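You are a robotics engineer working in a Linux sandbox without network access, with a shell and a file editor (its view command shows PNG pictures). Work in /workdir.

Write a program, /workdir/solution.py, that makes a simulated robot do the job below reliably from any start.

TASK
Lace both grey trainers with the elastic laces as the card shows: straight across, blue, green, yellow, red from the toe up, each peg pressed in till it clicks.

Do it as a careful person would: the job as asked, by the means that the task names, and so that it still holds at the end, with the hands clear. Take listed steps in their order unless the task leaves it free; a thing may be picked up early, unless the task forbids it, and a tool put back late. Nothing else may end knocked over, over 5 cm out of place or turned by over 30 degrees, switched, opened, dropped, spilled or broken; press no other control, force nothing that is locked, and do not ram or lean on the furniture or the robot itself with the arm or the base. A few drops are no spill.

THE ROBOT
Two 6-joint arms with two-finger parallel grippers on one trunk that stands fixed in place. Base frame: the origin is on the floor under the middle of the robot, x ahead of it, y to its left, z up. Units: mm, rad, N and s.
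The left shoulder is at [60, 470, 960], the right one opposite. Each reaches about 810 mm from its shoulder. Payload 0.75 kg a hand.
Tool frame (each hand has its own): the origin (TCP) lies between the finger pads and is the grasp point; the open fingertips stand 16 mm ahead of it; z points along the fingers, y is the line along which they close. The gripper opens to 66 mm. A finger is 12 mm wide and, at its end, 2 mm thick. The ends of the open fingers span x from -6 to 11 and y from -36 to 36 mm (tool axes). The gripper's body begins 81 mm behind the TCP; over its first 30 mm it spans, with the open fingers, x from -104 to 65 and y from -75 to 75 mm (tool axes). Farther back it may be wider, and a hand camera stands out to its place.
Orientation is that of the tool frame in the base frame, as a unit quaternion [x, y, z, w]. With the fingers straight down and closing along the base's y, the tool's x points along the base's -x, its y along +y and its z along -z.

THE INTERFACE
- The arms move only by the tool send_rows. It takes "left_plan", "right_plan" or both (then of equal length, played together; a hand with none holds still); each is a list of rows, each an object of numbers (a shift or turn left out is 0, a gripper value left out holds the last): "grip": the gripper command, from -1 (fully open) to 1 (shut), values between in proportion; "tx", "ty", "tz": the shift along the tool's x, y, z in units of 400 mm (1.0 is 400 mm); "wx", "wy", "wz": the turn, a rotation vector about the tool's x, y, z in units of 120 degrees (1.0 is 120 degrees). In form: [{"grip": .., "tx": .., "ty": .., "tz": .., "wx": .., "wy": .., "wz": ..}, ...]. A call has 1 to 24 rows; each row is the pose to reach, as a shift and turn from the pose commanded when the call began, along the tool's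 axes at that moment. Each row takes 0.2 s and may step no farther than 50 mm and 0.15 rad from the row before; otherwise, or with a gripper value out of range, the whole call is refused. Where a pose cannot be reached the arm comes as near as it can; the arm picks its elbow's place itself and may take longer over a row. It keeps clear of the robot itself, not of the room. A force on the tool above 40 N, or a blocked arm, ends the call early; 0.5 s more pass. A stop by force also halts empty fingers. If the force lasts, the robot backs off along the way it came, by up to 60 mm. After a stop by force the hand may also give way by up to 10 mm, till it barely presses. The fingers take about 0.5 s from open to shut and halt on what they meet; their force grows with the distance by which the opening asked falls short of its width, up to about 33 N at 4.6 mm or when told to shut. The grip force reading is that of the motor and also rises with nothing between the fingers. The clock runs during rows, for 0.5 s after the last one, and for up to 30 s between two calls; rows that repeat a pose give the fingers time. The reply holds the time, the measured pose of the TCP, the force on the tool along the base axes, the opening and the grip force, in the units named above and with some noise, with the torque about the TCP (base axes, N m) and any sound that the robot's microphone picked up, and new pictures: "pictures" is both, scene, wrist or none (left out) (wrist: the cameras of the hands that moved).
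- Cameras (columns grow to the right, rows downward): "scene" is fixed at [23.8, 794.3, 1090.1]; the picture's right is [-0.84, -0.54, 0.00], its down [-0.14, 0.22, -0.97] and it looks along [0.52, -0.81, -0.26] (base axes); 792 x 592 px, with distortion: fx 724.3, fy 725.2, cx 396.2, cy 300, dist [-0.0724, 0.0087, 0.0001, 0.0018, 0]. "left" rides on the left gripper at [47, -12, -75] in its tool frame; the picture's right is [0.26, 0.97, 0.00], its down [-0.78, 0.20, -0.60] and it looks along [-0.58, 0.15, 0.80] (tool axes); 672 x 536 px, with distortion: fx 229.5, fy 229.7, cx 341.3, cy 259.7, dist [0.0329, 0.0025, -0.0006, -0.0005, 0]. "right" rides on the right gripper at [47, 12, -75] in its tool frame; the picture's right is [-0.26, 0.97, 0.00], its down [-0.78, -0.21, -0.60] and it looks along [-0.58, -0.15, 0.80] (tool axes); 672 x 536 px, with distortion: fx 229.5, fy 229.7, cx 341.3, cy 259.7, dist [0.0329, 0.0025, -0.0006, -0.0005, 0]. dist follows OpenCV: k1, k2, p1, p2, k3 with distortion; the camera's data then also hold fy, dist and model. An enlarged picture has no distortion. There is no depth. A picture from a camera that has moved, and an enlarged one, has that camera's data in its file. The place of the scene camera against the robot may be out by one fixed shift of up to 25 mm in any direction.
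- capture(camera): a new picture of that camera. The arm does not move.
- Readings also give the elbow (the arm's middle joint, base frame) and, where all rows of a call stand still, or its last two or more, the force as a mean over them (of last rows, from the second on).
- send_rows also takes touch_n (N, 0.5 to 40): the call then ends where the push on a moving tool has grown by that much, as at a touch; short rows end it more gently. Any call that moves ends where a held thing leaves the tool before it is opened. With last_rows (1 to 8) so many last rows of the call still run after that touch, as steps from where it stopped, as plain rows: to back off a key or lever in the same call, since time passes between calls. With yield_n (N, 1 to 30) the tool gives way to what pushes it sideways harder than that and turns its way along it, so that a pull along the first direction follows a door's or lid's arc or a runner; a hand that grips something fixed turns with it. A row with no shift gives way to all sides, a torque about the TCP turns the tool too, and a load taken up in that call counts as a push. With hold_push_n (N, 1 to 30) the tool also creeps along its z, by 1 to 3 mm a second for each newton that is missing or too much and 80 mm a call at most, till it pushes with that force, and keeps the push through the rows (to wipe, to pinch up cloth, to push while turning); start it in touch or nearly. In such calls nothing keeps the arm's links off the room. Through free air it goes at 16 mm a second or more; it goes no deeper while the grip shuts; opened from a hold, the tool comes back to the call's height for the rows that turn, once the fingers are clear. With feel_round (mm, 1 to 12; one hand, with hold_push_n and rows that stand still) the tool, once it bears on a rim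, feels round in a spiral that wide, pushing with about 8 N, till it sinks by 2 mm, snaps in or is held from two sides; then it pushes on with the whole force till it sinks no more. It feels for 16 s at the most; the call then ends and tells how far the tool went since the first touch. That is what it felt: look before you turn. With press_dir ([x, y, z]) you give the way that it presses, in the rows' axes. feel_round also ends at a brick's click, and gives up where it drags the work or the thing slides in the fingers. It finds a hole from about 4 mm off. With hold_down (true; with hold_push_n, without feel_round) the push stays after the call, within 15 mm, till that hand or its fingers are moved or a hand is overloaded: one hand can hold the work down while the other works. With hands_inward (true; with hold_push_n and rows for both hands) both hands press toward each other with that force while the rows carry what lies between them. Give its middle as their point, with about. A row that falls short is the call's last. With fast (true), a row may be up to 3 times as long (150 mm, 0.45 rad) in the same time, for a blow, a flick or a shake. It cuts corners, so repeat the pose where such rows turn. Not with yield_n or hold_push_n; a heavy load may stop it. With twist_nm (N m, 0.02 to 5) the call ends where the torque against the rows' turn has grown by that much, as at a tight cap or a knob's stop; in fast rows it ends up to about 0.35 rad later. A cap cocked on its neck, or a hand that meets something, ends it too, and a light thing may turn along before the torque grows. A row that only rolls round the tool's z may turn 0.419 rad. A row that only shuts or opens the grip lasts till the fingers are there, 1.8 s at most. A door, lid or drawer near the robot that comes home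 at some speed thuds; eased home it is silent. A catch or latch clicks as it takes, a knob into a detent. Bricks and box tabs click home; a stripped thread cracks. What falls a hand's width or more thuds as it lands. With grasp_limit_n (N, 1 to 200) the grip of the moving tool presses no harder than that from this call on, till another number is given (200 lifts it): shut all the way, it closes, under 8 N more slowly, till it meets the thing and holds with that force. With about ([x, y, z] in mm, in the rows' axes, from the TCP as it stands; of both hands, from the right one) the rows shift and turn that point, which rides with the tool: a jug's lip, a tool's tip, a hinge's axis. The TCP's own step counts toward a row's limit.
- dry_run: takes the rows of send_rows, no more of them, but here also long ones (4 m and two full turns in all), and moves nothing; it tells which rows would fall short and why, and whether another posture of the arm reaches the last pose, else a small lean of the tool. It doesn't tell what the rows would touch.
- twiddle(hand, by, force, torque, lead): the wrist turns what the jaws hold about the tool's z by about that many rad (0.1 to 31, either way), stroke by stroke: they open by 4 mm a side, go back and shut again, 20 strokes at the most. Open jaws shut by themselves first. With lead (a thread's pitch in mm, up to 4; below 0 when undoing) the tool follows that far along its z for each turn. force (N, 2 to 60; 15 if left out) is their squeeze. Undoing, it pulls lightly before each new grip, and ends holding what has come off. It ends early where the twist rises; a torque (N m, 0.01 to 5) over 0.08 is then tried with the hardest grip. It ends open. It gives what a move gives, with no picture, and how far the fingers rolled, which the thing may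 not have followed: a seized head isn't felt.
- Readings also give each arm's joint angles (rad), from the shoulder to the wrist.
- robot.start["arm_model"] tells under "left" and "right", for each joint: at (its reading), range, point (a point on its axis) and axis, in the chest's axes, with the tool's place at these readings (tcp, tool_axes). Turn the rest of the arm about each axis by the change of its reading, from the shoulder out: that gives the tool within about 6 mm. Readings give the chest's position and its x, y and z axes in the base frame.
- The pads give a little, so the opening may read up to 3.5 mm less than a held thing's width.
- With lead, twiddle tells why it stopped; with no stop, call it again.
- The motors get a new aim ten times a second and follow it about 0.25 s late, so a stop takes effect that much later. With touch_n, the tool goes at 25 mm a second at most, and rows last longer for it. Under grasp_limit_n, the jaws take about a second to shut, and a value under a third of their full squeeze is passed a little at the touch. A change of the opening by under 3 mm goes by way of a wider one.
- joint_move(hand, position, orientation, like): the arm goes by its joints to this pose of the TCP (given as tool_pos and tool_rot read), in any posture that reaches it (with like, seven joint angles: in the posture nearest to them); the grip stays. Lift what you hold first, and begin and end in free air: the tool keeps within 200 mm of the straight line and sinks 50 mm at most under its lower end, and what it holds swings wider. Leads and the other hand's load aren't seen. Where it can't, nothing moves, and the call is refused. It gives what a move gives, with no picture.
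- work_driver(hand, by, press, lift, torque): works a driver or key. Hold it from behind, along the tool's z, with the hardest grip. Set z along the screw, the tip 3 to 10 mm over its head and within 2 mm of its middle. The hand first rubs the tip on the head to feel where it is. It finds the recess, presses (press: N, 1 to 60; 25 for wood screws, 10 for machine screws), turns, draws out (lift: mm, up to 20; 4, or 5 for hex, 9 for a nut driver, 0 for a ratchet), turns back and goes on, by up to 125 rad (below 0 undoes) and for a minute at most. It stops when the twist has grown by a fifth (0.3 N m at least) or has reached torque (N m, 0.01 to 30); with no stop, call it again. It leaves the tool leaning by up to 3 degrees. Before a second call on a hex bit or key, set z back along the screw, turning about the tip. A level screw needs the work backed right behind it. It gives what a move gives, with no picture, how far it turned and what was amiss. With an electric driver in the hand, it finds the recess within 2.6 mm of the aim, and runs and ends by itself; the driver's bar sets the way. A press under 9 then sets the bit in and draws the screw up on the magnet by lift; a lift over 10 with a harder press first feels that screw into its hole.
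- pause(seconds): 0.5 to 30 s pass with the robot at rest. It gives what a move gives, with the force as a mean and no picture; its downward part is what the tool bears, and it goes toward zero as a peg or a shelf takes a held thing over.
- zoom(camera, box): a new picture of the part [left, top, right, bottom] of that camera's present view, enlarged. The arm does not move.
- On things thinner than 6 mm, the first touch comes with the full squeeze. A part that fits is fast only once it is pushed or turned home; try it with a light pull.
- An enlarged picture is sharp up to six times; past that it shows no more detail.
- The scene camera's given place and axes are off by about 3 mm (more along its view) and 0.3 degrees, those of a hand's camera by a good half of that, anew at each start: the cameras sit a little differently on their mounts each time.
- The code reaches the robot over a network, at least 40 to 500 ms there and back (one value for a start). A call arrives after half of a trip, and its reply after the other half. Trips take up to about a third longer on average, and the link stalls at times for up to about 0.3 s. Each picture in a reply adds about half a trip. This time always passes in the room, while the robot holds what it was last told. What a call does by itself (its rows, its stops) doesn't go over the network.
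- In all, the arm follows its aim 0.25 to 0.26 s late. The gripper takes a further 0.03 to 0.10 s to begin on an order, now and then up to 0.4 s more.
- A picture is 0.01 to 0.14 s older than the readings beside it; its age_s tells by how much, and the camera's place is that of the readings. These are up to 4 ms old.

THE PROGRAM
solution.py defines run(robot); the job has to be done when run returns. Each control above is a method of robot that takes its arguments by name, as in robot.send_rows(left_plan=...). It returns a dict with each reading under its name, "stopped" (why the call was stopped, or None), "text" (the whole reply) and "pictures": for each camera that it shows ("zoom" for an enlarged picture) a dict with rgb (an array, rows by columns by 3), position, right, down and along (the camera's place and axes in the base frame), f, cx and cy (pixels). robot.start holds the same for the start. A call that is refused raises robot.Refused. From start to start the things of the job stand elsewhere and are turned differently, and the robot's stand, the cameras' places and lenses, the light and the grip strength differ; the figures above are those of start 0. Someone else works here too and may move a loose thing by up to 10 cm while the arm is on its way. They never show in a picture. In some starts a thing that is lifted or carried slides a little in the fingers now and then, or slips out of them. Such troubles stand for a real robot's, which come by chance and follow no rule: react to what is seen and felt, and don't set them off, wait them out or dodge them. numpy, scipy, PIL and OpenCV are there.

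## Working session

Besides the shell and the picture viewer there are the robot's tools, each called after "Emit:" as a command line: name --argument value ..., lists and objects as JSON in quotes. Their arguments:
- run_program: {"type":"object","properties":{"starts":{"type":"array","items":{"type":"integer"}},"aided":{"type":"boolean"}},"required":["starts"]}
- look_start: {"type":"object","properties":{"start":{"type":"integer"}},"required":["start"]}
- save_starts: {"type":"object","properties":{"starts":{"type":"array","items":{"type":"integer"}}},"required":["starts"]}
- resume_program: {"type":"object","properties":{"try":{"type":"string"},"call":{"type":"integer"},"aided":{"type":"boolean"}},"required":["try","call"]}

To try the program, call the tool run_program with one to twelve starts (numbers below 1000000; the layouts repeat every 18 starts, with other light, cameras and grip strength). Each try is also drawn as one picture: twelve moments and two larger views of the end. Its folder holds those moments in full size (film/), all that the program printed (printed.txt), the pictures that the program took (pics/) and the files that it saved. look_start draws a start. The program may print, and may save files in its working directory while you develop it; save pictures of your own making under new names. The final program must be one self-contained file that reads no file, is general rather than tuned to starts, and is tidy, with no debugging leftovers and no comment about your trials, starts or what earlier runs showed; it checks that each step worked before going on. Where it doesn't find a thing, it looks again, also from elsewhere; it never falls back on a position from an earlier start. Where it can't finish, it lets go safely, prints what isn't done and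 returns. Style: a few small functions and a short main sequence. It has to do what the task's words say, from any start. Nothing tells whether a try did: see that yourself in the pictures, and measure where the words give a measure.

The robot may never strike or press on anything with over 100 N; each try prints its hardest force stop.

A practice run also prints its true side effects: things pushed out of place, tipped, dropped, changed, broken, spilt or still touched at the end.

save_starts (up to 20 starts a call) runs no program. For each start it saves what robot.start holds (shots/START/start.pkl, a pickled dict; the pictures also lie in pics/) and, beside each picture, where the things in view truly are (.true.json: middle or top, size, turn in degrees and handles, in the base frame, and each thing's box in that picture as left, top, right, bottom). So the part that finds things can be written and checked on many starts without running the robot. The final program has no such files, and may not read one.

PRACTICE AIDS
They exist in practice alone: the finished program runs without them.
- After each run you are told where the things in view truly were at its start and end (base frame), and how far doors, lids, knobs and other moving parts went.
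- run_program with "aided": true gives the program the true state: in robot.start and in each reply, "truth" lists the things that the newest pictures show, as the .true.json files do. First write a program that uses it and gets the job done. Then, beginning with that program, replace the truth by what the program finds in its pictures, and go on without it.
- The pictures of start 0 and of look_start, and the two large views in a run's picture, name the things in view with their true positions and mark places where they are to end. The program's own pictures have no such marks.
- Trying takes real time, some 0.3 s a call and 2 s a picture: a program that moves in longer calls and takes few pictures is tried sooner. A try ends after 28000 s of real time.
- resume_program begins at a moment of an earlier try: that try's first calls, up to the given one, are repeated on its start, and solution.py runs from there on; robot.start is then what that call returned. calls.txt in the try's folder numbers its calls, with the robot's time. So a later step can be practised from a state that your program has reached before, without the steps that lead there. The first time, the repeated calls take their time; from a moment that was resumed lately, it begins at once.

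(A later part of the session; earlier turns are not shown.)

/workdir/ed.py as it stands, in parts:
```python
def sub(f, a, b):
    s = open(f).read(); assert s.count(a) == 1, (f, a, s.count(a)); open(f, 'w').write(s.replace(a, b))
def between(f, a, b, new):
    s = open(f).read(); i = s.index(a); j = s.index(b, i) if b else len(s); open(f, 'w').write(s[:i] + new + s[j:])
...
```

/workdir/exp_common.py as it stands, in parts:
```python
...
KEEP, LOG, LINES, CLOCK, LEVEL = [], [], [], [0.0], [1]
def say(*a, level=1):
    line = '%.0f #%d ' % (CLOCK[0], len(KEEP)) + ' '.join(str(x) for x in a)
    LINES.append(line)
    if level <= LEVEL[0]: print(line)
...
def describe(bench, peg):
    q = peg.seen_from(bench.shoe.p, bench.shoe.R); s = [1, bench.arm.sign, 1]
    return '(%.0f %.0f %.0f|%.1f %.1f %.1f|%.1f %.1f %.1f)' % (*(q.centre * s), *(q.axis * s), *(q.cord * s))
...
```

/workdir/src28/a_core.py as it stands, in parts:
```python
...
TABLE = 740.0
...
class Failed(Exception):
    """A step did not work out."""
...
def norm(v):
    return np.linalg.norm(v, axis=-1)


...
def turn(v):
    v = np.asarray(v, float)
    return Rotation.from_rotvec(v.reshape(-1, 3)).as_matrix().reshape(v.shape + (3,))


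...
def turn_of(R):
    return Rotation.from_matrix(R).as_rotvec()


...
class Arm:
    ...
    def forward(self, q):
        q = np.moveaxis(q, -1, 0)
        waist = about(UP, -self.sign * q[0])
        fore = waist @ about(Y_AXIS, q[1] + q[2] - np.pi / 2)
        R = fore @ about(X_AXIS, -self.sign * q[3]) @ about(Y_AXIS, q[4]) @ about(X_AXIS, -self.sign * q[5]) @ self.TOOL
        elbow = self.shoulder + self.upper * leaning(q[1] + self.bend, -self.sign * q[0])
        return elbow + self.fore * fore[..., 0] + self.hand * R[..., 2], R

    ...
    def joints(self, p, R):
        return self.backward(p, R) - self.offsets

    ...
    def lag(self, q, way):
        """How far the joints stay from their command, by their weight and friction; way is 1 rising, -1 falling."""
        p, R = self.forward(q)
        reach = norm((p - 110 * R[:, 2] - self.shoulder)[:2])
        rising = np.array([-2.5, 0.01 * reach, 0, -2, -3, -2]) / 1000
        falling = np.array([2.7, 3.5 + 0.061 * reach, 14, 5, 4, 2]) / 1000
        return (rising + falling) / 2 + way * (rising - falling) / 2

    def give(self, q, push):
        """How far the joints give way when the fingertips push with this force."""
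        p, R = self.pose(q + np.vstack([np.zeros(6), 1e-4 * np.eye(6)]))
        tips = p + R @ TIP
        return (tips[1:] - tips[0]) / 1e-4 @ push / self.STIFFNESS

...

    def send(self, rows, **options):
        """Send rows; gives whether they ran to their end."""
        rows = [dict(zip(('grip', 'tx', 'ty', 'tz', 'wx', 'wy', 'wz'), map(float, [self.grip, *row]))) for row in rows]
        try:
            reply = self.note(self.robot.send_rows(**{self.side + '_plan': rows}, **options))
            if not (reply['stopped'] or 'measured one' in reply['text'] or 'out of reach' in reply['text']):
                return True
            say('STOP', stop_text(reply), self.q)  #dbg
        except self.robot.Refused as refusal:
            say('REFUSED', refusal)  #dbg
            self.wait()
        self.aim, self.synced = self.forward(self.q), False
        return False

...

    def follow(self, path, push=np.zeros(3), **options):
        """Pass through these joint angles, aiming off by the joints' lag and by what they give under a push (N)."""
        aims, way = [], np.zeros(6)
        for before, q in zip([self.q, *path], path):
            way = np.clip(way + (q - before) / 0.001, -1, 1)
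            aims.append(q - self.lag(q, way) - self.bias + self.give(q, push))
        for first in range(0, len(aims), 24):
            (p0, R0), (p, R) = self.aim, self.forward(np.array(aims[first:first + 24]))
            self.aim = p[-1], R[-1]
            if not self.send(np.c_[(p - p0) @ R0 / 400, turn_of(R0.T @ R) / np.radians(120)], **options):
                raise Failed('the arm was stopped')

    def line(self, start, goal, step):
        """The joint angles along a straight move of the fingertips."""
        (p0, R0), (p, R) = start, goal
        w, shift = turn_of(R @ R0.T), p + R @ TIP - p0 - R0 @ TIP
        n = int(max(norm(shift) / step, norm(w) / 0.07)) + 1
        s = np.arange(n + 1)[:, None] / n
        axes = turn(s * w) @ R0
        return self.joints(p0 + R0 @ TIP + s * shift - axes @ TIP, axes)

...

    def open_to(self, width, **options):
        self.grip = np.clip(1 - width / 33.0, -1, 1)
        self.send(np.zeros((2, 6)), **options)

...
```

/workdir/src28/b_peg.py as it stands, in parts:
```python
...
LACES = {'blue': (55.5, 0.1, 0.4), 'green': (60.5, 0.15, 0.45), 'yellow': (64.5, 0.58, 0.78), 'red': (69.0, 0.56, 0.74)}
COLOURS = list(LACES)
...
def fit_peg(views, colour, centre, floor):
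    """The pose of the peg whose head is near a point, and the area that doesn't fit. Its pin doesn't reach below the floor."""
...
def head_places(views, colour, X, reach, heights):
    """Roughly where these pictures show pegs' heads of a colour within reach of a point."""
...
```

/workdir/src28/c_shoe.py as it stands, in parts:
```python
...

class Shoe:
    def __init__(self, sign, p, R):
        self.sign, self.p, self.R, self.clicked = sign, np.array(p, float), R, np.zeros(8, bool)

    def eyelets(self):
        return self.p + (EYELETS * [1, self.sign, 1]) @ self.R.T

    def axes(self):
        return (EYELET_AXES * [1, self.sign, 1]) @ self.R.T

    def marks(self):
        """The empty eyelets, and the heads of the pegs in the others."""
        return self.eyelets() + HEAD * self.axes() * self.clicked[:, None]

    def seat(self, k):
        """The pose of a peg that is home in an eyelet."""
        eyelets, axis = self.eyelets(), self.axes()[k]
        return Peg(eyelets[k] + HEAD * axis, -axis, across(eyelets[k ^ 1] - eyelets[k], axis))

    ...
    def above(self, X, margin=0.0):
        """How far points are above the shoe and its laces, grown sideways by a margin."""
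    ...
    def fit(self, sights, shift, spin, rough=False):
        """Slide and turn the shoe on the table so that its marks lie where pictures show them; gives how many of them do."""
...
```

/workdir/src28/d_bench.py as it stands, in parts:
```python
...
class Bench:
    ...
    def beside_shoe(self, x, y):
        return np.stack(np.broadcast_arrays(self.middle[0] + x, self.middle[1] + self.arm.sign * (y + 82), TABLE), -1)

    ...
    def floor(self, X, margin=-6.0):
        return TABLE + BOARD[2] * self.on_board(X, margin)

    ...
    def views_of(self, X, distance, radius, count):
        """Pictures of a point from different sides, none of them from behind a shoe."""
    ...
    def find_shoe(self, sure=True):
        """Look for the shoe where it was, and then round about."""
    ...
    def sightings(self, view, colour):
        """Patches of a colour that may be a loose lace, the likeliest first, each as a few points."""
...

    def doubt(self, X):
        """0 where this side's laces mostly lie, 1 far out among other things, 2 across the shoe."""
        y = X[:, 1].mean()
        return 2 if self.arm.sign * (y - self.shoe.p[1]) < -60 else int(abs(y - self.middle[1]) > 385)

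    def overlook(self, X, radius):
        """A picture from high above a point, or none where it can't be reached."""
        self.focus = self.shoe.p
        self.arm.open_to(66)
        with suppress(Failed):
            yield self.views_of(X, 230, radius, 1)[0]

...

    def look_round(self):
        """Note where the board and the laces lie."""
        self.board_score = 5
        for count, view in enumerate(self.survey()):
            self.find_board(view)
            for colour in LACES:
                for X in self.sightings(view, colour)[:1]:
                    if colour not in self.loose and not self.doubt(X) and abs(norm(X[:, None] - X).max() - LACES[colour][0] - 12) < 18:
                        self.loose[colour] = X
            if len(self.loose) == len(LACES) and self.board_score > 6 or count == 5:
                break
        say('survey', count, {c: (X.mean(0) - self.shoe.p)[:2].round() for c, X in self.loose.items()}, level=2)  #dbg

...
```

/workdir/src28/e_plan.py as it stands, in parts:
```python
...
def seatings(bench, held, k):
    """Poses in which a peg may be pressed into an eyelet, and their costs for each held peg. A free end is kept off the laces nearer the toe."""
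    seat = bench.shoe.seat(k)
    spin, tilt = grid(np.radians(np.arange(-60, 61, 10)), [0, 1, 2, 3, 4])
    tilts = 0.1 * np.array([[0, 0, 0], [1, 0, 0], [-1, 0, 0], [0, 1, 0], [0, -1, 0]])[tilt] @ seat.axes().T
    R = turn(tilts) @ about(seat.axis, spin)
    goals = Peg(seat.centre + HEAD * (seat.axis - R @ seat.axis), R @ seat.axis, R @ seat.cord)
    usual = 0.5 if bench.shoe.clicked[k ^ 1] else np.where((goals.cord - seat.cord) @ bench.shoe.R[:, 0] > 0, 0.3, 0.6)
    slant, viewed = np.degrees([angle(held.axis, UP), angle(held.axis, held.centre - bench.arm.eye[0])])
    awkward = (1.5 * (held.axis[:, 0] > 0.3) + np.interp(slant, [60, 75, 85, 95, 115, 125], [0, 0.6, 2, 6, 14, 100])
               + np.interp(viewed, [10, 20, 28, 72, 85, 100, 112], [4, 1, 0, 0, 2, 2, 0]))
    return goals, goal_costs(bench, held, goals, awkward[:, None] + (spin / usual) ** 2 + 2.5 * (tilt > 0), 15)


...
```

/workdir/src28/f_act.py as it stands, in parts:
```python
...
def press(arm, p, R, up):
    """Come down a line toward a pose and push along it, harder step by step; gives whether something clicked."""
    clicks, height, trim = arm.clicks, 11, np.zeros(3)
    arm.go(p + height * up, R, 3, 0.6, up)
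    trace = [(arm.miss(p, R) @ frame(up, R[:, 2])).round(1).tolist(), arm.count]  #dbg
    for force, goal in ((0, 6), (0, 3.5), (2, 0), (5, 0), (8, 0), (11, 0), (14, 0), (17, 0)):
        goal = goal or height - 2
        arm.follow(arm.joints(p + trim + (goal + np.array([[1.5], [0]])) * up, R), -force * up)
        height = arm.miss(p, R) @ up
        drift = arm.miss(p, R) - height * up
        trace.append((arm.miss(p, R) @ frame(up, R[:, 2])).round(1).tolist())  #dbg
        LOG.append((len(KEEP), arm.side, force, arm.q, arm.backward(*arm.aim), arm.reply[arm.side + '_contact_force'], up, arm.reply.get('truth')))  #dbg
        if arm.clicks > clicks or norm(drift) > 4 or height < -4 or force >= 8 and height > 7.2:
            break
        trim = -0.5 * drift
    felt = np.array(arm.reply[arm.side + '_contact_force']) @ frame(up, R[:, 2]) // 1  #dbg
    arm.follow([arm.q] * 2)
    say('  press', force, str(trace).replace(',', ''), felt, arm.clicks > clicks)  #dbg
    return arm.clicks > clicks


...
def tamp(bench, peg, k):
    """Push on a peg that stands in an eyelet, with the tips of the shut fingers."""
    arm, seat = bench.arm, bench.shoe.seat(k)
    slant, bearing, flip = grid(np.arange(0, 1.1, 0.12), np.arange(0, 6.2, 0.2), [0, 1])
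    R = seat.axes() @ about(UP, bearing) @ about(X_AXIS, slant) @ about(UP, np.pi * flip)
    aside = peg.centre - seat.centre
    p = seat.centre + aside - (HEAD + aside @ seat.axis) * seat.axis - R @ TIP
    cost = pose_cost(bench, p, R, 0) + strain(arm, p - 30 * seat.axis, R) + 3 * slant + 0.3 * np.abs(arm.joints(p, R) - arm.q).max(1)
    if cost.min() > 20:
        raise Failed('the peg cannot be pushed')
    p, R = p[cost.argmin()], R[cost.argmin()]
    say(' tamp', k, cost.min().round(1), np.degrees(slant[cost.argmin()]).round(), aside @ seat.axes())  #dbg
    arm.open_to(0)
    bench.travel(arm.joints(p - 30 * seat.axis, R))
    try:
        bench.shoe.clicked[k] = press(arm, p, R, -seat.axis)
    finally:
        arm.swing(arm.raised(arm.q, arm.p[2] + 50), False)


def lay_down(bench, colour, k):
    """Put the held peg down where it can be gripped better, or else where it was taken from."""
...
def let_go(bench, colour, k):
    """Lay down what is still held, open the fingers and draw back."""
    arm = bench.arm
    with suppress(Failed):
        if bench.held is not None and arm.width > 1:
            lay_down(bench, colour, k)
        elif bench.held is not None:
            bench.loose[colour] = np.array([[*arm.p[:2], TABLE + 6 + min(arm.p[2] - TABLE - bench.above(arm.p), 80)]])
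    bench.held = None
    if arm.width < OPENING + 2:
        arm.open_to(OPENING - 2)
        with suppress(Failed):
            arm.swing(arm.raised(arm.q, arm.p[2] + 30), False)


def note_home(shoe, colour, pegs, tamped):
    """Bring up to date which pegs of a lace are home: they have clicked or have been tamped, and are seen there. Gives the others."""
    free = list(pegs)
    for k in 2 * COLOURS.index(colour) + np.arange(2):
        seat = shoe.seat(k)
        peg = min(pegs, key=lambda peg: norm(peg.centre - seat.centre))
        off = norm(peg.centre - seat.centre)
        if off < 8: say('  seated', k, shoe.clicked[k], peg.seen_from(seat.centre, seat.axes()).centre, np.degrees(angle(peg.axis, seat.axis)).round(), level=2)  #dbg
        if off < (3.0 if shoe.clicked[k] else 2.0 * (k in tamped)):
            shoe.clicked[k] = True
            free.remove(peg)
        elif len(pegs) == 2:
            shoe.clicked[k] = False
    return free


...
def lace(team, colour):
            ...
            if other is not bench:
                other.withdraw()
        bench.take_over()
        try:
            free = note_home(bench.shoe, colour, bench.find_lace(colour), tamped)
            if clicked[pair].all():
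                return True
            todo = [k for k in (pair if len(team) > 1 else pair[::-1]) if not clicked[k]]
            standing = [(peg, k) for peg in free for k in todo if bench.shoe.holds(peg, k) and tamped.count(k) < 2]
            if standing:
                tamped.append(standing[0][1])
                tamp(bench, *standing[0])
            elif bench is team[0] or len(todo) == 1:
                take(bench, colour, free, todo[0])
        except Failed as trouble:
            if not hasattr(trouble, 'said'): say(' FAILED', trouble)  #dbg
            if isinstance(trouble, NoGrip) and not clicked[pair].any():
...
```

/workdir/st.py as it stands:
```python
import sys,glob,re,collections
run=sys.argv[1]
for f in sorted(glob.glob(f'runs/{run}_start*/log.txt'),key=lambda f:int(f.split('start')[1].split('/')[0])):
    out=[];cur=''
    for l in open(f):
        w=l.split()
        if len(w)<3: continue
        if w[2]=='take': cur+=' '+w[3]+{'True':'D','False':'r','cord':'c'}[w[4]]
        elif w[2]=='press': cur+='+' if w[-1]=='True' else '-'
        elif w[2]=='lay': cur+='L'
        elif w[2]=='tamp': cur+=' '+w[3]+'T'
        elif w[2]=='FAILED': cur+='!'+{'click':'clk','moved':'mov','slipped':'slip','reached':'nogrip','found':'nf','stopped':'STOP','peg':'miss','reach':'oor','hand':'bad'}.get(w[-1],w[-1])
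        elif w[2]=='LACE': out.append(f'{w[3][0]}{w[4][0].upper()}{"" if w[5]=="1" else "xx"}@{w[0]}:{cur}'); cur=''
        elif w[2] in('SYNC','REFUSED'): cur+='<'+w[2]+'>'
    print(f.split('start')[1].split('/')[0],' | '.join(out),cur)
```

```bash
cd /workdir && cat ed.py && cat src/b_peg.py
```

```text
def sub(f, a, b):
    s = open(f).read(); assert s.count(a) == 1, (f, a, s.count(a)); open(f, 'w').write(s.replace(a, b))
def between(f, a, b, new):
    s = open(f).read(); i = s.index(a); j = s.index(b, i) if b else len(s); open(f, 'w').write(s[:i] + new + s[j:])
A, B, C, D, E, F, G = ['src/' + n + '.py' for n in ('a_core', 'b_peg', 'c_shoe', 'd_bench', 'e_plan', 'f_act', 'g_main')]


# A lace's length between the middles of its pegs' heads; the tints at which its colour begins and is certain.
LACES = {'blue': (55.5, 0.1, 0.4), 'green': (60.5, 0.15, 0.45), 'yellow': (64.5, 0.58, 0.78), 'red': (69.0, 0.56, 0.74)}
COLOURS = list(LACES)
# A peg: half its head's length, the head's radius and that of its rounded top edge, and how far the pin reaches from its middle.
HEAD, RADIUS, ROUNDING, PIN_TIP = 6.0, 5.7, 1.5, 14.0
CIRCLE = leaning(np.pi / 2, np.arange(48) * np.pi / 24)[:, :2]
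SPHERE = leaning(np.arccos(np.linspace(-1, 1, 400)), np.arange(400) * 2.39996)


def sample(img, uv):
    flat = np.zeros((uv.size // 2000 + 1, 1000, 2), np.float32)
    flat.ravel()[:uv.size] = uv.ravel()
    out = cv2.remap(img, flat, None, cv2.INTER_LINEAR, borderMode=cv2.BORDER_REPLICATE)
    return out.reshape((-1,) + img.shape[2:])[:uv.size // 2].reshape(uv.shape[:-1] + img.shape[2:])


def tint(view, colour):
    """For each pixel, 1 where it has a lace's colour and 0 where it hasn't."""
    if colour not in view.maps:
        r, g, b = cv2.split(cv2.GaussianBlur(view.rgb.astype(np.float32), (0, 0), 0.6))
        if colour == 'blue':
            main, rest, full = b, np.maximum(r, 0.8 * g), 0.6
        elif colour == 'green':
            main, rest, full = g, np.maximum(r, b), 0.5
        elif colour == 'yellow':
            main, rest, full = g, b + 2 * np.maximum(g - r, 0) + np.maximum(r - 1.8 * g, 0), 0.88
        else:
            main, rest, full = r, np.maximum(g, b), 0.8
        low, high = LACES[colour][1:]
        view.maps[colour] = np.clip(((main - rest) / (main + 6) / full - low) / (high - low), 0, 1)
    return view.maps[colour]


def disc(radius):
    return cv2.getStructuringElement(cv2.MORPH_ELLIPSE, (int(2 * radius) | 1,) * 2)


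def solid(view, colour, scale):
    """A colour's map with the highlights on the pegs filled in."""
    return cv2.morphologyEx(tint(view, colour), cv2.MORPH_CLOSE, np.ones((int(3.5 * scale) | 1,) * 2))


def cords(view, colour, scale):
    """Where a picture shows a colour too thin to be a peg's head."""
    coloured = solid(view, colour, 0.6 * scale)
    return cv2.dilate(1.0 * (coloured - cv2.dilate(cv2.morphologyEx(coloured, cv2.MORPH_OPEN, disc(2.8 * scale)), disc(0.7 * scale)) > 0.5), disc(1.3 * scale))


def behind_fingers(view, X):
    """Which points the fingers hide from the hand's camera."""
    p, R = view.tool
    eye, X = (view.p - p) @ R, (X - p) @ R
    share = (np.array([16.5, 13, 9, 4, -3, -12, -25, -40]) - eye[2]) / (X[..., 2:] - eye[2])
    x, y, z = (eye[k] + share * (X[..., k, None] - eye[k]) for k in range(3))
    back = TIP[2] + 0.5 - z
    return ((share < 1) & (np.abs(x - TIP[0]) < 5.5 + 0.36 * back) & (np.abs(y) > view.width / 2 - 0.3)).any(-1)


class Peg:
    """The middle of a peg's head, its axis toward the pin, and the way in which the cord leaves it."""

    def __init__(self, centre, axis, cord):
        self.centre, self.axis, self.cord = centre, axis, cord

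    def moved(self, p, R):
        return Peg(p + apply(R, self.centre), apply(R, self.axis), apply(R, self.cord))

    def seen_from(self, p, R):
        return self.moved(-apply(inverse(R), p), inverse(R))

    def __getitem__(self, i):
        return Peg(self.centre[i], self.axis[i], self.cord[i])

    def axes(self):
        return frame(self.axis, self.cord)

    def nudged(self, x):
        R = turn(x[..., 3:])
        return Peg(self.centre + x[..., :3], apply(R, self.axis), apply(R, self.cord))


class Patch:
    """The part of a picture round a peg, as a bundle of rays; it tells how well a pose of the peg fits it."""

    def __init__(self, view, colour, X, step, corded=True):
        u, w = grid(*[np.arange(-13, 13.1, step)] * 2)
        points = X + np.c_[u, w][np.hypot(u, w) < 13] @ frame(X - view.p, view.R[:, 0]).T[:2]
        uv, blur = view.pixels(points), 0.35 * step * view.scale(X)
        use = view.shows(points) & ~behind_fingers(view, points) & (sample(view.rgb, uv)[:, :2].min(1) < 235)
        if not corded:
            use &= sample(cords(view, colour, view.scale(X)), uv) < 0.5
        self.view, self.step, self.corded, self.rays = view, step, corded, unit(points[use] - view.p)
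        seen = sample(cv2.GaussianBlur(tint(view, colour), (0, 0), blur), uv[use])
        ground = np.percentile(np.r_[seen[seen < 0.6], 0], 65)
        self.seen = np.maximum(seen - ground, 0) / (1 - ground)

    def beside(self, centre, axis):
        """Where a line passes each ray: the distances along and across it, and the cosine and sine between them."""
        e = centre - self.view.p
        depth, cos = e @ self.rays.T, axis @ self.rays.T
        sin = np.sqrt(np.maximum(1 - cos * cos, 1e-6))
        u = (dot(e, axis)[..., None] - depth * cos) / sin
        return u, np.sqrt(np.maximum(dot(e, e)[..., None] - depth * depth - u * u, 0)), cos, sin

    def soft(self, outside):
        return np.clip(0.5 - outside / (1.2 * self.step), 0, 1)

    def rod(self, centre, axis, start, end):
        u, w, _, sin = self.beside(centre, axis)
        return self.soft(np.hypot(w, np.clip(0, u + start * sin, u + end * sin)) - 1.75)

    def head(self, centre, axis):
        u, w, cos, sin = self.beside(centre, axis)
        edge = np.where(u > 0, ROUNDING, 0.5)
        u = np.abs(u) - (HEAD - edge) * sin
        outside = np.max([u * np.cos(t) + w * np.sin(t) - (RADIUS - edge) * np.hypot(cos * np.cos(t), np.sin(t))
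                          for t in (0, .1, .25, .45, .7, 1.0, 1.3, np.pi / 2)], axis=0)
        return self.soft(outside - edge) * (1 - self.rod(centre, axis, 7.0, 12.5) * (cos < 0))

    def misses(self, peg):
        return np.maximum(self.head(peg.centre, peg.axis), self.corded * self.rod(peg.centre, peg.cord, 6, 14)) - self.seen

    def pin_shows(self, centre, axis):
        """Above 0 where the picture has a pin's two edges along this axis, below 0 where it should have them but hasn't."""
        view, along = self.view, np.arange(7.5, 12.1, 0.75)
        side = unit(np.cross(axis, centre - view.p))
        middle = centre + along[:, None] * axis[:, None]
        colours = np.log(sample(view.rgb, view.pixels(middle[:, :, None] + np.arange(-3.3, 3.4, 0.3)[:, None] * side[:, None, None])) + 15.0)
        steps = colours[:, :, 3:] - colours[:, :, :-3]
        ray = unit(centre - view.p)
        cos = (axis @ ray)[:, None]
        shows = ((cos < 0) | (along * np.sqrt(1 - cos * cos) > HEAD * (np.sqrt(1 - cos * cos) + cos) + 0.5)) & view.shows(middle) & ~behind_fingers(view, middle)
        edges = norm((steps * shows[..., None, None]).sum(1)) / np.maximum(shows.sum(1), 1)[:, None]
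        return (np.minimum(np.minimum(edges[:, 2:7].max(1), edges[:, -7:-2].max(1)), 0.5) - 0.2) * shows.mean(1)


def refine(patches, peg, prior=None):
    """Bring a pose to its best fit; gives it with the area that still differs (square millimetres a picture)."""
    steps = np.vstack([np.zeros(6), np.diag([0.1] * 3 + [0.02] * 3)])
    for _ in range(12):
        tried = peg.nudged(steps)
        misses = np.hstack([patch.misses(tried) * patch.step for patch in patches])
        area = np.abs(misses[0]).sum() * patches[0].step / len(patches)
        if prior:
            misses = np.hstack([misses, prior(tried)])
        J = misses[1:] - misses[0]
        peg = peg.nudged(-np.linalg.solve(J @ J.T + 0.01 * np.eye(6), J @ misses[0]) @ steps[1:])
    return peg, area


def fit_peg(views, colour, centre, floor):
    """The pose of the peg whose head is near a point, and the area that doesn't fit. Its pin doesn't reach below the floor."""
    def sunk(centre, axis):
        return 8 * np.maximum(floor - 2 - (centre + PIN_TIP * axis)[..., 2], 0)
    patches = [Patch(view, colour, centre, 1.0) for view in views]
    cost = sunk(centre, SPHERE) + sum(((patch.head(centre, SPHERE) - patch.seen) ** 2).sum(1) - 25 * patch.pin_shows(centre, SPHERE) for patch in patches)
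    stubs = sum((patch.rod(centre, SPHERE, 6, 14) * (1 - 2 * patch.seen) * (norm(np.cross(patch.rays, centre - patch.view.p)) > 8)).sum(1) for patch in patches)
    square = np.where(np.abs(SPHERE @ SPHERE.T) < 0.15, stubs, np.inf)
    cost, fits = cost + square.min(1), []
    for _ in range(3):
        i = cost.argmin()
        cost[SPHERE @ SPHERE[i] > 0.8] = np.inf
        for axis in (SPHERE[i], -SPHERE[i]):
            peg, area = refine(patches, Peg(centre, axis, across(SPHERE[square[i].argmin()], axis)))
            near = unit(peg.axis + 0.06 * np.vstack([np.zeros(3), np.eye(3), -np.eye(3)]))
            fits.append((area + sunk(peg.centre, peg.axis) - 25 * np.mean([patch.pin_shows(peg.centre, near) for patch in patches], axis=0).max(), peg))
    peg = min(fits, key=lambda fit: fit[0])[1]
    return refine([Patch(view, colour, peg.centre, 0.5) for view in views], peg, lambda tried: 5 * tried.cord[:, 2:])


def head_places(views, colour, X, reach, heights):
    """Roughly where these pictures show pegs' heads of a colour within reach of a point."""
    x, y, z = grid(np.arange(-reach, reach, 2.0), np.arange(-reach, reach, 2.0), np.arange(*heights, 2.0))
    points, fill = np.c_[X[0] + x, X[1] + y, z], []
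    for view in views:
        k = view.scale(X)
        fill.append(sample(cv2.GaussianBlur(solid(view, colour, k), (0, 0), 3.5 * k), view.pixels(points)) * view.shows(points, 4 * k))
        points, fill = points[fill[-1] > 0.52], [f[fill[-1] > 0.52] for f in fill]
    score, places = np.mean(fill, axis=0), []
    while score.any() and len(places) < 3:
        places.append(points[score.argmax()])
        score = score * np.all([norm(np.cross(points - places[-1], unit(places[-1] - view.p))) > 9 for view in views], axis=0)
    return places


def cord_piece(views, colour, peg):
    """A piece of cord well clear of a peg, as a pose whose axis runs along it."""
    bends = np.transpose(grid(*[np.arange(-0.03, 0.031, 0.0015)] * 2)) @ frame(peg.cord, peg.axis).T[:2]
    along = np.arange(10, 29, 2.0)[:, None, None]
    points = peg.centre + along * peg.cord + (along - 3) ** 2 * bends
    shown = sum(sample(cv2.GaussianBlur(tint(view, colour), (0, 0), view.scale(peg.centre)), view.pixels(points)).mean(0) for view in views)
    points = points[:, np.argmax(shown - 200 * dot(bends, bends))]
    way = unit(points[-1] - points[-5])
    return Peg(points[-3], way, across(UP, way))


def track_peg(view, colour, peg):
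    """A peg's pose in a single new picture, and the area that doesn't fit. Its depth is taken as known."""
    ray = unit(peg.centre - view.p)

    def near(tried):
        return np.c_[2 * (tried.centre - peg.centre) @ ray, 15 * (tried.axis - peg.axis), 5 * (tried.cord - peg.cord)]
    rough = refine([Patch(view, colour, peg.centre, 1.2)], peg, near)[0]
    return refine([Patch(view, colour, rough.centre, 0.5)], rough, near)


def pitched(view, colour, peg):
    """Set a gripped peg's pitch between the fingers by the edges of its head: the two ends, and the rim that faces the camera."""
    hinge, ray = view.tool[1][:, 1], unit(peg.centre - view.p)
    logs = np.log(cv2.GaussianBlur(view.rgb.astype(np.float32), (0, 0), 0.12 * view.scale(peg.centre)) + 20)
    pitch, shift = grid(np.radians(np.arange(-45, 46, 1.5)), np.arange(-1.5, 1.55, 0.1))
    tried = peg.nudged(np.c_[np.outer(shift, np.cross(ray, hinge)), np.outer(pitch, hinge)])
    arc = apply(about(tried.axis, np.linspace(-0.75, 0.75, 11)[:, None]), -across(ray, tried.axis))
    way, facing, core = across(tried.axis, ray), np.sign(tried.axis @ ray), RADIUS - ROUNDING

    def edges(*rings, out=0.0):
        X = np.array([tried.centre + np.reshape(radius, (-1, 1)) * arc + along * tried.axis + out * way for radius, along in rings])
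        steps = sample(logs, view.pixels(X + 0.1 * way)) - sample(logs, view.pixels(X - 0.1 * way))
        return np.log(0.1 + 5 * norm(steps.mean(1))).mean(0)
    ends = edges((-facing * core, ROUNDING - HEAD), out=-ROUNDING) + edges((facing * RADIUS, HEAD - 0.2))
    rounded = edges(*[(core + ROUNDING * np.sin(t), ROUNDING * (1 - np.cos(t)) - HEAD) for t in np.linspace(0.3, 1.5, 5)])
    top = 3 * rounded - 2 * edges((core - 0.6, -HEAD), (core - 1.2, -HEAD), (RADIUS, -3.7), (RADIUS, -2.9))
    underside = 2 * edges((RADIUS, HEAD - 0.2)) - edges((RADIUS - 1, HEAD - 0.2), (RADIUS, HEAD - 1.2))
    outline = 0.16 * (Patch(view, colour, peg.centre, 0.8, corded=False).misses(tried) ** 2).sum(1)
    return tried[np.argmax(ends + np.where(facing > 0, top, underside) - outline - pitch ** 2 - 0.2 * shift ** 2)]


def held_peg(view, colour, guess):
    """The pose of a gripped peg in the tool's axes, and the area that doesn't fit."""
    ray = unit(guess.centre - (view.p - view.tool[0]) @ view.tool[1])

    def gripped(tried):
        held = tried.seen_from(*view.tool)
        shift = held.centre - guess.centre
        return np.c_[3 * held.centre[:, 1], 40 * held.axis[:, 1], 0.3 * shift, 0.5 * shift @ ray, 2 * (held.axis - guess.axis), 3 * (held.cord - guess.cord)]
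    patch = Patch(view, colour, guess.moved(*view.tool).centre, 0.8, corded=False)
    fits = [refine([patch], guess.nudged(np.array([shift, 0, 0, 0, pitch, 0])).moved(*view.tool), gripped) for shift in (-3, 0, 3) for pitch in (-0.35, 0, 0.35)]
    peg = min(fits, key=lambda fit: fit[1] + norm(gripped(fit[0][None]))[0] ** 2)[0]
    peg, area = refine([Patch(view, colour, peg.centre, 0.35, corded=False)], peg, gripped)
    peg = pitched(view, colour, peg)
    patch, spins = Patch(view, colour, peg.centre, 0.6), np.linspace(-0.8, 0.8, 17)
    ways = about(peg.axis, spins) @ peg.cord
    stubs = patch.rod(peg.centre, ways, 6, 14) * (1 - patch.head(peg.centre, peg.axis)) @ (2 * patch.seen - 1)
    peg.cord = ways[np.argmax(stubs - 30 * spins ** 2)]
    return peg.seen_from(*view.tool), area
```

```bash
cd /workdir && grep -h -A1 " tamp " runs/02[78]_start*/log.txt | grep press | cut -c1-200; cat > e1.py <<'E'
from ed import *
between(A,'    def follow(self, path','    def line(', '''    def follow(self, path, push=np.zeros(3), fast=False):
        """Pass through these joint angles, aiming off by the joints' lag and by what they give under a push (N)."""
        aims, way = [self.aim], np.zeros(6)
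        for before, q in zip([self.q, *path], path):
            way = np.clip(way + (q - before) / 0.001, -1, 1)
            (p0, R0), (p, R) = aims[-1], self.forward(q - self.lag(q, way) - self.bias + self.give(q, push))
            w = turn_of(R @ R0.T)
            n = int(max(norm(p - p0) / 48, norm(w) / 0.14) / (3 if fast else 1)) + 1
            aims += [(p0 + s * (p - p0), turn(s * w) @ R0) for s in np.arange(1, n + 1) / n]
        for first in range(1, len(aims), 24):
            (p0, R0), part = self.aim, aims[first:first + 24]
            self.aim = part[-1]
            if not self.send([np.r_[(p - p0) @ R0 / 400, turn_of(R0.T @ R) / np.radians(120)] for p, R in part], fast=fast):
                raise Failed('the arm was stopped')

''')
sub(A,'''    def open_to(self, width, **options):
        self.grip = np.clip(1 - width / 33.0, -1, 1)
        self.send(np.zeros((2, 6)), **options)''','''    def open_to(self, width):
        self.grip = np.clip(1 - width / 33.0, -1, 1)
        self.send(np.zeros((2, 6)))''')
sub(A,'def send(self, rows, **options):','def send(self, rows, fast=False):')
sub(A,"self.side + '_plan': rows}, **options))","self.side + '_plan': rows}, fast=bool(fast)))")
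sub(E,"np.interp(slant, [60, 75, 85, 95, 115, 125], [0, 0.6, 2, 6, 14, 100])","np.interp(slant, [58, 66, 75, 85, 95, 115, 125], [0, 0.3, 2, 4, 7, 14, 100])")
E
python e1.py; grep -n "open_to\|\.send(\|\.follow(" src/*.py | grep -v "shoe.follow"
```

```text
352 #52   press 8 [[0.5 0.3 11.7] 2 [-0.6 -0.8 8.5] [-0.2 0.8 5.5] [0.7 -0.6 5.1] [-0.8 -0.2 5.0] [-0.7 -0.5 0.7]] [ 0. -3.  7.] True
306 #46   press 8 [[-0.1 -0.7 11.0] 3 [1.0 0.2 9.9] [-0.8 0.6 3.8] [0.5 -0.7 3.2] [-0.8 -0.4 2.6] [-0.5 -0.4 0.6]] [ 1. -1.  9.] True
1408 #157   press 17 [[0.0 0.0 11.5] 0 [0.0 0.0 5.0] [0.0 0.0 1.7] [0.0 0.0 0.6] [0.0 0.0 -0.4] [0.0 0.0 -0.7] [0.0 0.0 -0.8] [0.0 0.0 -0.8] [0.0 0.0 -0.9]] [ 0.  0. 21.] False
366 #62   press 8 [[-0.5 0.1 11.4] 0 [1.2 2.2 5.1] [0.2 -0.2 5.4] [1.3 2.7 5.0] [-1.2 -0.1 4.6] [2.0 4.6 4.5]] [ 0. -2. 13.] False
384 #64   press 2 [[0.0 -0.2 9.4] 1 [-0.4 0.6 5.4] [-0.0 -0.4 5.2] [3.5 5.6 4.9]] [ 3. -3.  7.] False
src/a_core.py:253:            if not self.send([np.r_[(p - p0) @ R0 / 400, turn_of(R0.T @ R) / np.radians(120)] for p, R in part], fast=fast):
src/a_core.py:277:        self.follow(path[1:])
src/a_core.py:283:            self.follow(path[-1:])
src/a_core.py:294:        self.follow([0.8 * path[0] + 0.2 * path[1], *path[1:], q, q], fast=fast)
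src/a_core.py:296:    def open_to(self, width):
src/a_core.py:298:        self.send(np.zeros((2, 6)))
src/c_shoe.py:222:    arm.open_to(66)
src/d_bench.py:140:        self.arm.open_to(66)
src/d_bench.py:153:        self.arm.open_to(66)
src/f_act.py:10:    arm.open_to(OPENING)
src/f_act.py:23:    arm.open_to(0)
src/f_act.py:81:        arm.follow(arm.joints(p + trim + (goal + np.array([[1.5], [0]])) * up, R), -force * up)
src/f_act.py:90:    arm.follow([arm.q] * 2)
src/f_act.py:134:    arm.open_to(0)
src/f_act.py:166:        arm.open_to(OPENING - 2)
```

```bash
cd /workdir && head -5 runs/028_start7/calls.txt | cut -c1-250; for n in 1 2 3 4 7 10 11 13 17; do echo $n $(grep -c snap runs/028_start$n/calls.txt) $(grep -c "press.*True" runs/028_start$n/log.txt); done; awk '$1>=1290 && $1<=1440' runs/028_start7/log.txt | cut -c1-260
```

```text
1 1.0 s send_rows
2 2.2 s send_rows
3 3.1 s joint_move
4 5.0 s send_rows
5 5.8 s joint_move
1 0 16
2 0 16
3 0 16
4 0 16
7 0 16
10 0 16
11 0 16
13 0 16
17 0 16
1298 #184   shoe [[0, 1, 2], [0, 1]] [-0.2 -0. ] 0.2 [0.2 0.2 0.2 0.3 0.3]
1298 #184  see blue ['(39 -25 -1|-0.3 -0.0 -0.9|0.4 0.9 -0.2)', '(39 25 -1|-0.3 0.0 -0.9|-0.1 -1.0 -0.0)'] 4
1298 #184   seated 0 True [-0.1 -0.2 -0.2] 0.0
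1298 #184   seated 1 True [ 0.4  0.3 -0.5] 2.0
1298 #184 LACE right blue 1
1308 #186   shoe [[1, 2, 3, 4, 5, 6], [0, 2, 3, 4, 5]] [ 0.  -0.3] 0.1 [0.2 0.5 0.1 0.4 0.1 0.2 0.6 0.1 0.1 1.  0.5]
1308 #186  see green ['(14 29 5|-0.2 -0.1 -1.0|-0.0 -1.0 0.1)', '(14 -28 4|-0.2 0.1 -1.0|-0.0 1.0 0.1)'] 4
1308 #186   seated 2 True [-0.3  0.1 -1.1] 1.0
1308 #186   seated 3 True [ 0.1 -0.1 -0.2] 2.0
1308 #186 LACE left green 1
1318 #188   shoe [[0, 1, 2, 4, 5], [0, 1, 2, 3, 4, 5]] [0.1 0. ] 0.1 [0.2 0.1 0.1 0.2 0.3 0.1 0.1 0.1 0.3 0.6 0.5]
1318 #188  see green ['(14 28 4|-0.3 -0.1 -1.0|-0.5 -0.9 0.2)', '(14 -28 4|-0.2 0.1 -1.0|-0.4 0.9 0.1)'] 4
1318 #188   seated 2 True [0.2 0.1 0. ] 3.0
1318 #188   seated 3 True [0.3 0.1 0.3] 5.0
1318 #188 LACE right green 1
1328 #190   shoe [[2, 3, 4, 5, 6], [0, 2, 3, 4, 5]] [ 0.2 -0.2] 0.0 [0.6 0.  0.3 0.2 0.2 0.6 0.1 0.2 1.  0.4]
1328 #190  see yellow ['(-11 -30 8|-0.2 0.1 -1.0|0.2 1.0 0.1)'] 3
1334 #192   shoe [[2, 3, 4, 5, 6], [0, 2, 3, 4, 5, 6, 7]] [ 0.1 -0. ] 0.2 [0.4 0.4 0.4 0.6 0.7 0.5 0.5 0.3 0.4 0.  0.5 0.8]
1334 #192  see yellow ['(-11 -30 8|-0.1 0.3 -1.0|0.2 0.9 0.3)', '(-11 30 9|-0.1 -0.1 -1.0|0.1 -1.0 0.1)'] 4
1334 #192   seated 4 True [-0.  -0.3  0.3] 10.0
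1334 #192   seated 5 True [ 0.1 -0.1  0.4] 7.0
1334 #192 LACE left yellow 1
1344 #194   shoe [[0, 1, 2, 4, 5, 6, 7], [0, 1, 2, 3, 4, 5, 6, 7]] [ 0.1 -0.2] 0.0 [0.2 0.  0.3 0.4 0.2 1.1 0.3 0.1 0.3 0.1 0.7 0.1 0.6 0.5 0.5]
1344 #194  see yellow ['(-11 -30 9|-0.2 0.2 -1.0|0.3 0.9 0.2)', '(-11 30 9|-0.2 -0.2 -1.0|-0.2 -1.0 0.2)'] 3
1344 #194   seated 4 True [ 0.1 -0.1 -0.2] 4.0
1344 #194   seated 5 True [0.3 0.2 0.2] 5.0
1344 #194 LACE right yellow 1
1354 #196   shoe [[2, 3, 4, 5, 6, 7], [2, 3, 4, 5, 6, 7]] [-0.   0.1] -0.4 [0.5 0.1 0.4 0.2 0.3 0.5 0.5 0.2 0.3 0.3 0.6 0.4]
1354 #196  see red ['(-36 -33 12|-0.1 0.5 -0.9|0.5 0.8 0.4)', '(-37 32 13|-0.1 -0.3 -0.9|0.1 -1.0 0.3)'] 5
1354 #196   seated 6 True [0.2 0.1 0.4] 5.0
1354 #196   seated 7 True [0.1 0.1 0.3] 5.0
1354 #196 LACE left red 1
1364 #198   shoe [[0, 1, 2, 3, 4, 5, 6, 7], [2, 4, 5]] [-0.1  0.1] -0.1 [0.1 0.1 0.1 0.5 0.2 0.3 0.6 0.4 0.3 0.7 0.6]
1364 #198  see red ['(-36 -33 12|-0.1 0.4 -0.9|-0.0 0.9 0.4)'] 1
1371 #200   shoe [[1, 2, 4, 5, 6, 7], [1, 6, 7]] [ 0.  -0.1] -0.0 [0.1 0.1 0.1 0.5 0.6 0.6 0.5 0.6 0.7]
1371 #200  see red ['(-36 32 13|-0.2 -0.3 -0.9|-0.1 -0.9 0.3)', '(-36 -33 12|-0.2 0.5 -0.9|-0.0 0.9 0.5)'] 2
1371 #200   seated 6 True [0.3 0.2 0.2] 3.0
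1371 #200   seated 7 True [ 0.2 -0.1  0.4] 3.0
1371 #200 LACE right red 1
```

```bash
cd /workdir && grep -l "1408 #157" runs/02[78]*/log.txt; cat > e2.py <<'E'
from ed import *
sub(F,"(11, 0), (14, 0), (17, 0)):","(11, 0), (14, 0), (16, 0)):")
sub(F,'''    """Lay down what is still held, open the fingers and draw back."""
    arm = bench.arm
    with suppress(Failed):
        if bench.held is not None and arm.width > 1:
            lay_down(bench, colour, k)
        elif bench.held is not None:
''','''    """Lay down what is still held, open the fingers and draw back. A peg that may be in the eyelet is not pulled at."""
    arm = bench.arm
    with suppress(Failed):
        if bench.held is None or norm(arm.p + arm.R @ bench.held.centre - bench.shoe.seat(k).centre) < 7:
            pass
        elif arm.width > 1:
            lay_down(bench, colour, k)
        else:
''')
between(D,'    def doubt(self','    def overlook','''    def doubt(self, X, colour):
        """0 where this side's laces mostly lie, 1 far out among other things, 2 where the other shoe's lace may still lie."""
        y = X[:, 1].mean()
        if self.arm.sign * (y - self.shoe.p[1]) < -60 and not self.other.clicked[pair_of(colour)].any():
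            return 2
        return int(abs(y - self.middle[1]) > 385)

''')
E
python e2.py; grep -n "2 \* COLOURS.index" src/*.py
```

```text
runs/028_start17/log.txt
src/d_bench.py:174:        k = 2 * COLOURS.index(colour)
src/f_act.py:176:    for k in 2 * COLOURS.index(colour) + np.arange(2):
src/f_act.py:209:    pair, tamped, finishers = 2 * COLOURS.index(colour) + np.arange(2), [], team[::-1]
```

```bash
cd /workdir && awk '$1>=1270 && $1<=1440' runs/028_start17/log.txt | cut -c1-260; python st.py 028 | grep "^17"
```

```text
1274 #148   track [0.4 0.1 0. ] 9
1283 #148   at [-0.3  0.4 -0.8] 1 width 10.7
1291 #149   shoe [[0, 1, 2, 3, 4, 5, 7]] [0.  0.8] 0.0 [1.3 0.2 0.7 0.2 4.1 0.3 0.8]
1291 #149   shoe [[0, 1, 2, 3, 4, 5, 7]] [ 0.1 -0.5] -0.1 [0.1 0.4 0.5 0.3 1.  0.2 0.2]
1291 #150   held [ 2.1  0.1 13.9] was [ 3.2 14.9] [65. 65.  0.] 1 10.7 
1310 #151   held [ 2.  0. 14.] was [ 2.1 13.9] [65. 65.  0.] 1 10.7 
1310 #151   shoe [[1, 3, 5, 7]] [-0.1 -0.8] 0.0 [0.2 0.2 0.2 0.1]
1310 #151   seat 7 [10.  0.] 0.3
1325 #151   press 8 [[0.1 0.0 13.4] 5 [0.1 -0.3 9.3] [0.3 -0.3 8.6] [0.1 -0.4 8.3] [0.2 -0.5 7.0] [0.2 -0.5 2.6]] [  1. -14.   8.] True
1338 #153   shoe [[1, 2, 3, 4, 5, 6, 7], [2, 3, 4, 5, 7]] [-0.4  0.7] -0.5 [0.3 0.6 0.3 0.7 0.3 0.2 0.2 0.3 0.2 0.2 0.4 0.6]
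1338 #153  see red ['(-25 30 13|-0.9 -0.4 -0.2|0.3 -0.8 0.4)', '(-36 -33 13|-0.1 0.3 -0.9|0.3 0.9 0.2)'] 3
1338 #153   seated 7 True [ 0.8 -0.4 -0.3] 15.0
1338 #153   plan 0 1.8 0.1 roll -50 slant 55 flip 0 lean 65
1338 #153  take 6 True roll -50 slant 55 flip 0 lean 65 left
1347 #154   track [-0.3  0.4 -0.5] 12
1354 #154   at [ 1.   0.1 -0.8] 2 width 10.6
1360 #155   held [ 3.8  0.1 15.3] was [ 1.9 15.1] [57. 55.  4.] 3 10.6 
1360 #155   shoe [[2, 3, 5]] [-0.8  0.5] -0.0 [0.1 0.  0.2]
1360 #155   seat 6 [-10.   0.] 0.3
1376 #155   press 11 [[-0.5 -0.5 9.3] 5 [0.9 -0.7 7.4] [1.5 -0.5 6.4] [1.6 -0.7 6.4] [0.4 -0.7 5.7] [-0.3 -0.7 4.5] [-1.7 -1.0 -0.3]] [-4. -3. 11.] True
1391 #157   shoe [[0, 2, 3, 4, 5, 6, 7], [2, 3, 5, 6, 7]] [ 0.9 -0.9] -0.2 [0.3 0.6 0.8 0.5 0.8 0.9 0.6 0.5 0.2 0.5 2.9 0.6]
1391 #157  see red ['(-36 -32 13|-0.1 0.4 -0.9|0.3 0.9 0.4)', '(-37 33 16|-0.2 -0.4 -0.9|-0.1 -0.9 0.4)'] 2
1391 #157   seated 6 True [-0.1  1.  -2.9] 5.0
1391 #157   seated 7 True [ 1.5 -0.1 -1. ] 8.0
1391 #157  tamp 6 0.2 0.0 [-0.1  1.  -2.9]
1408 #157   press 17 [[0.0 0.0 11.5] 0 [0.0 0.0 5.0] [0.0 0.0 1.7] [0.0 0.0 0.6] [0.0 0.0 -0.4] [0.0 0.0 -0.7] [0.0 0.0 -0.8] [0.0 0.0 -0.8] [0.0 0.0 -0.9]] [ 0.  0. 21.] False
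1418 #159   shoe [[2, 3, 4, 5, 7], [0, 1, 2, 3, 4, 5, 7]] [-0.  -0.1] 0.1 [0.5 0.6 0.4 0.6 0.1 0.5 0.2 0.4 0.4 0.5 0.5 0.1]
1418 #159  see red ['(-36 -33 12|-0.1 0.5 -0.9|0.2 0.9 0.4)', '(-36 32 12|-0.2 -0.4 -0.9|-0.1 -0.9 0.4)'] 2
1418 #159   seated 6 False [-0.3 -0.3  0.8] 1.0
1418 #159   seated 7 True [-0.1  0.1  0.1] 4.0
1418 #159 LACE left red 1
1429 #161  see red ['(-54 80 -72|-0.9 -0.5 -0.0|-0.5 0.8 0.4)', '(-86 139 -72|-0.9 -0.4 -0.0|0.4 -0.9 0.3)'] 2
1429 #161   plan 0 8.3 2.2 roll -120 slant 75 flip 0 lean 16
1429 #161   plan 0 5.3 1000.0 roll 100 slant 95 flip 1 lean 10
1429 #161   plan 5 8.3 2.6 roll -120 slant 75 flip 0 lean 16
1429 #161   plan 5 5.3 2.5 roll 100 slant 95 flip 0 lean 10
1429 #161  take 7 True roll -120 slant 75 flip 0 lean 16 right
1435 #162   track [0.1 0.  0.1] 4
17 lB@314: 1rL 1D+ 0D-!clk 0T+ | rB@574: 1D+ 0D-!badL 0D!badL 0D-!clk 0D-+ | lG@731: 3rL 3D+ 2D+ | rG@854: 3D+ 2D+ | lY@1033: 5D+ 4D-!clk 4D+ | rY@1161: 5D+ 4D+ | lR@1418: 7rL 7rL 7D+ 6D+ 6T- | rR@1535: 7D+ 6D+ | lB@1549: | rB@1561: | lG@1572: | rG@1584: | lY@1595: | rY@1606: | lR@1617: | rR@1627: 
```

```bash
cd /workdir && cat > e3.py <<'E'
from ed import *
sub(C,'''class Shoe:
''','''def pair_of(colour):
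    """The numbers of a lace's outer and inner eyelet."""
    return 2 * COLOURS.index(colour) + np.arange(2)


class Shoe:
''')
between(D,'    def overlook(','    def look_round','''    def overlook(self, X, radius, count=1):
        """Pictures from high above a point, or none where it can't be reached."""
        self.focus = self.shoe.p
        self.arm.open_to(66)
        with suppress(Failed):
            return self.views_of(X, 230, radius, count)
        return []

    def survey(self):
        """Look over the table, part by part; yields the pictures."""
        for x, y in ((-10, 160), (-20, 300), (-130, 170), (120, 170), (-30, 75), (130, 320), (-120, 320), (0, 0), (-40, -85), (150, -40), (-170, -40),
                     (-80, 450), (80, 450), (-80, 570), (80, 570)):
            yield from self.overlook(self.beside_shoe(x, y), 170)

    def pegs_in(self, views, colour, X):
        """The pegs of a colour that lie round a point, the best fits first; the heads of other laces there are noted too."""
        heights = TABLE, TABLE + (115 if min(norm(X - shoe.p) for shoe in self.shoes) < 170 else 60)
        places = {each: head_places(views, each, X, 64, heights) for each in LACES}
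        fits = sorted((fit_peg(views, colour, centre, self.floor(centre)) for centre in places[colour]), key=lambda fit: fit[1])
        pegs = []
        for peg, area in fits:
            if area < 45 and all(norm(peg.centre - other.centre) > 8 for other in pegs):
                pegs.append(peg)
        others = [centre for centre in sum(places.values(), []) if self.above(centre) > 0 and all(norm(centre - peg.centre) > 8 for peg in pegs)]
        self.views, self.clutter = views, others + [peg.centre for peg in pegs]
        say(' see', colour, [describe(self, peg) for peg in pegs], len(self.clutter))  #dbg
        KEEP[-1]['pegs'] = KEEP[-2]['pegs'] = [(peg.centre, peg.axis, peg.cord) for peg in pegs]  #dbg
        return pegs

    def inspect(self, colour, X):
        """The pegs of a colour round a point, as seen from close by."""
        self.focus = X
        self.arm.open_to(66)
        views = self.views_of(X, 105, 62, 2)
        if norm(X - self.shoe.p) < 70 and self.shoe.follow(views) < 3:
            self.find_shoe()
        return self.pegs_in(views, colour, X)

    def places(self, colour):
        """Where to look for a lace: in its eyelets once it is begun; else where it was last seen, then all over the table."""
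        if self.shoe.clicked[pair_of(colour)].any():
            for _ in range(2):
                yield self.shoe.marks()[pair_of(colour)]
            return
        if colour in self.loose:
            yield self.loose.pop(colour)
        doubtful = []
        for view in self.survey():
            for X in self.sightings(view, colour)[:3]:
                if not self.doubt(X, colour):
                    yield X
                elif all(norm(X.mean(0) - other.mean(0)) > 25 for other in doubtful):
                    doubtful.append(X)
        for X in sorted(doubtful, key=lambda X: self.doubt(X, colour)):
            views = self.overlook(X.mean(0), 75, 2)
            if views and len(self.pegs_in(views, colour, X.mean(0))) > 1:
                yield X

    def find_lace(self, colour):
        """The pegs of this side's lace of a colour."""
        for X in self.places(colour):
            with suppress(Failed):
                pegs = self.inspect(colour, (X.min(0) + X.max(0)) / 2)
                if len(pegs) == 1:
                    pegs = max(self.inspect(colour, pegs[0].centre + 25 * pegs[0].cord * [1, 1, 0]), pegs, key=len)
                if pegs:
                    self.loose[colour] = np.linspace(pegs[0].centre, pegs[:2][-1].centre, 8)
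                    return pegs[:2]
        raise Failed('the lace was not found')

''')
sub(D,"not self.doubt(X) and abs","not self.doubt(X, colour) and abs")
sub(F,"for k in 2 * COLOURS.index(colour) + np.arange(2):","for k in pair_of(colour):")
sub(F,"2 * COLOURS.index(colour) + np.arange(2), [], team","pair_of(colour), [], team")
sub(F,"off < (3.0 if shoe.clicked[k]","off < (7.0 if shoe.clicked[k]")
sub(F,"tamped.count(k) < 2]","tamped.count(k) < 4]")
sub(F,"0.3 * np.abs(arm.joints(p, R) - arm.q).max(1)\n","0.3 * np.abs(arm.joints(p, R) - arm.q).max(1) + np.random.uniform(0, 0.5, len(p))\n")
E
python e3.py; grep -n "other\b" src/*.py | grep -v "for other\|other\.centre" | cut -c1-170
```

```text
src/d_bench.py:21:    def __init__(self, arm, shoe, other):
src/d_bench.py:22:        self.arm, self.shoe, self.other, self.middle = arm, shoe, other, (shoe.p + other.p) / 2
src/d_bench.py:23:        self.shoes, self.board, self.board_score, self.loose, self.clutter, self.views = (shoe, other), None, 0, {}, [], []
src/d_bench.py:42:        """How high things may stand: the card behind the toes and other work to the sides, beyond the lace in hand."""
src/d_bench.py:90:            found = [pattern for pattern in shoe.search(view) if abs(pattern[0] - flat(self.other.p)) > 60 and abs(pattern[0] - flat(shoe.p)) < 140]
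src/d_bench.py:128:            if 60 < area < 1100 and -270 < ahead < 235 and -200 < self.arm.sign * aside < 680 and not (norm(middle - self.other.p) < 70):
src/d_bench.py:133:        """0 where this side's laces mostly lie, 1 far out among other things, 2 where the other shoe's lace may still lie."""
src/d_bench.py:135:        if self.arm.sign * (y - self.shoe.p[1]) < -60 and not self.other.clicked[pair_of(colour)].any():
src/d_bench.py:154:        """The pegs of a colour that lie round a point, the best fits first; the heads of other laces there are noted too."""
src/d_bench.py:239:        """Take the arm out of the other one's way."""
src/f_act.py:216:            if other is not bench:
src/f_act.py:217:                other.withdraw()
src/g_main.py:3:def with_helper(own, other):
src/g_main.py:4:    """The benches for a shoe: that of its own arm, and one for the other arm if that is as near to the inner eyelets."""
src/g_main.py:6:    if norm(inner - other.arm.shoulder) > norm(inner - own.arm.shoulder) + 20:
src/g_main.py:8:    helper = Bench(other.arm, copy(own.shoe), other.shoe)
```

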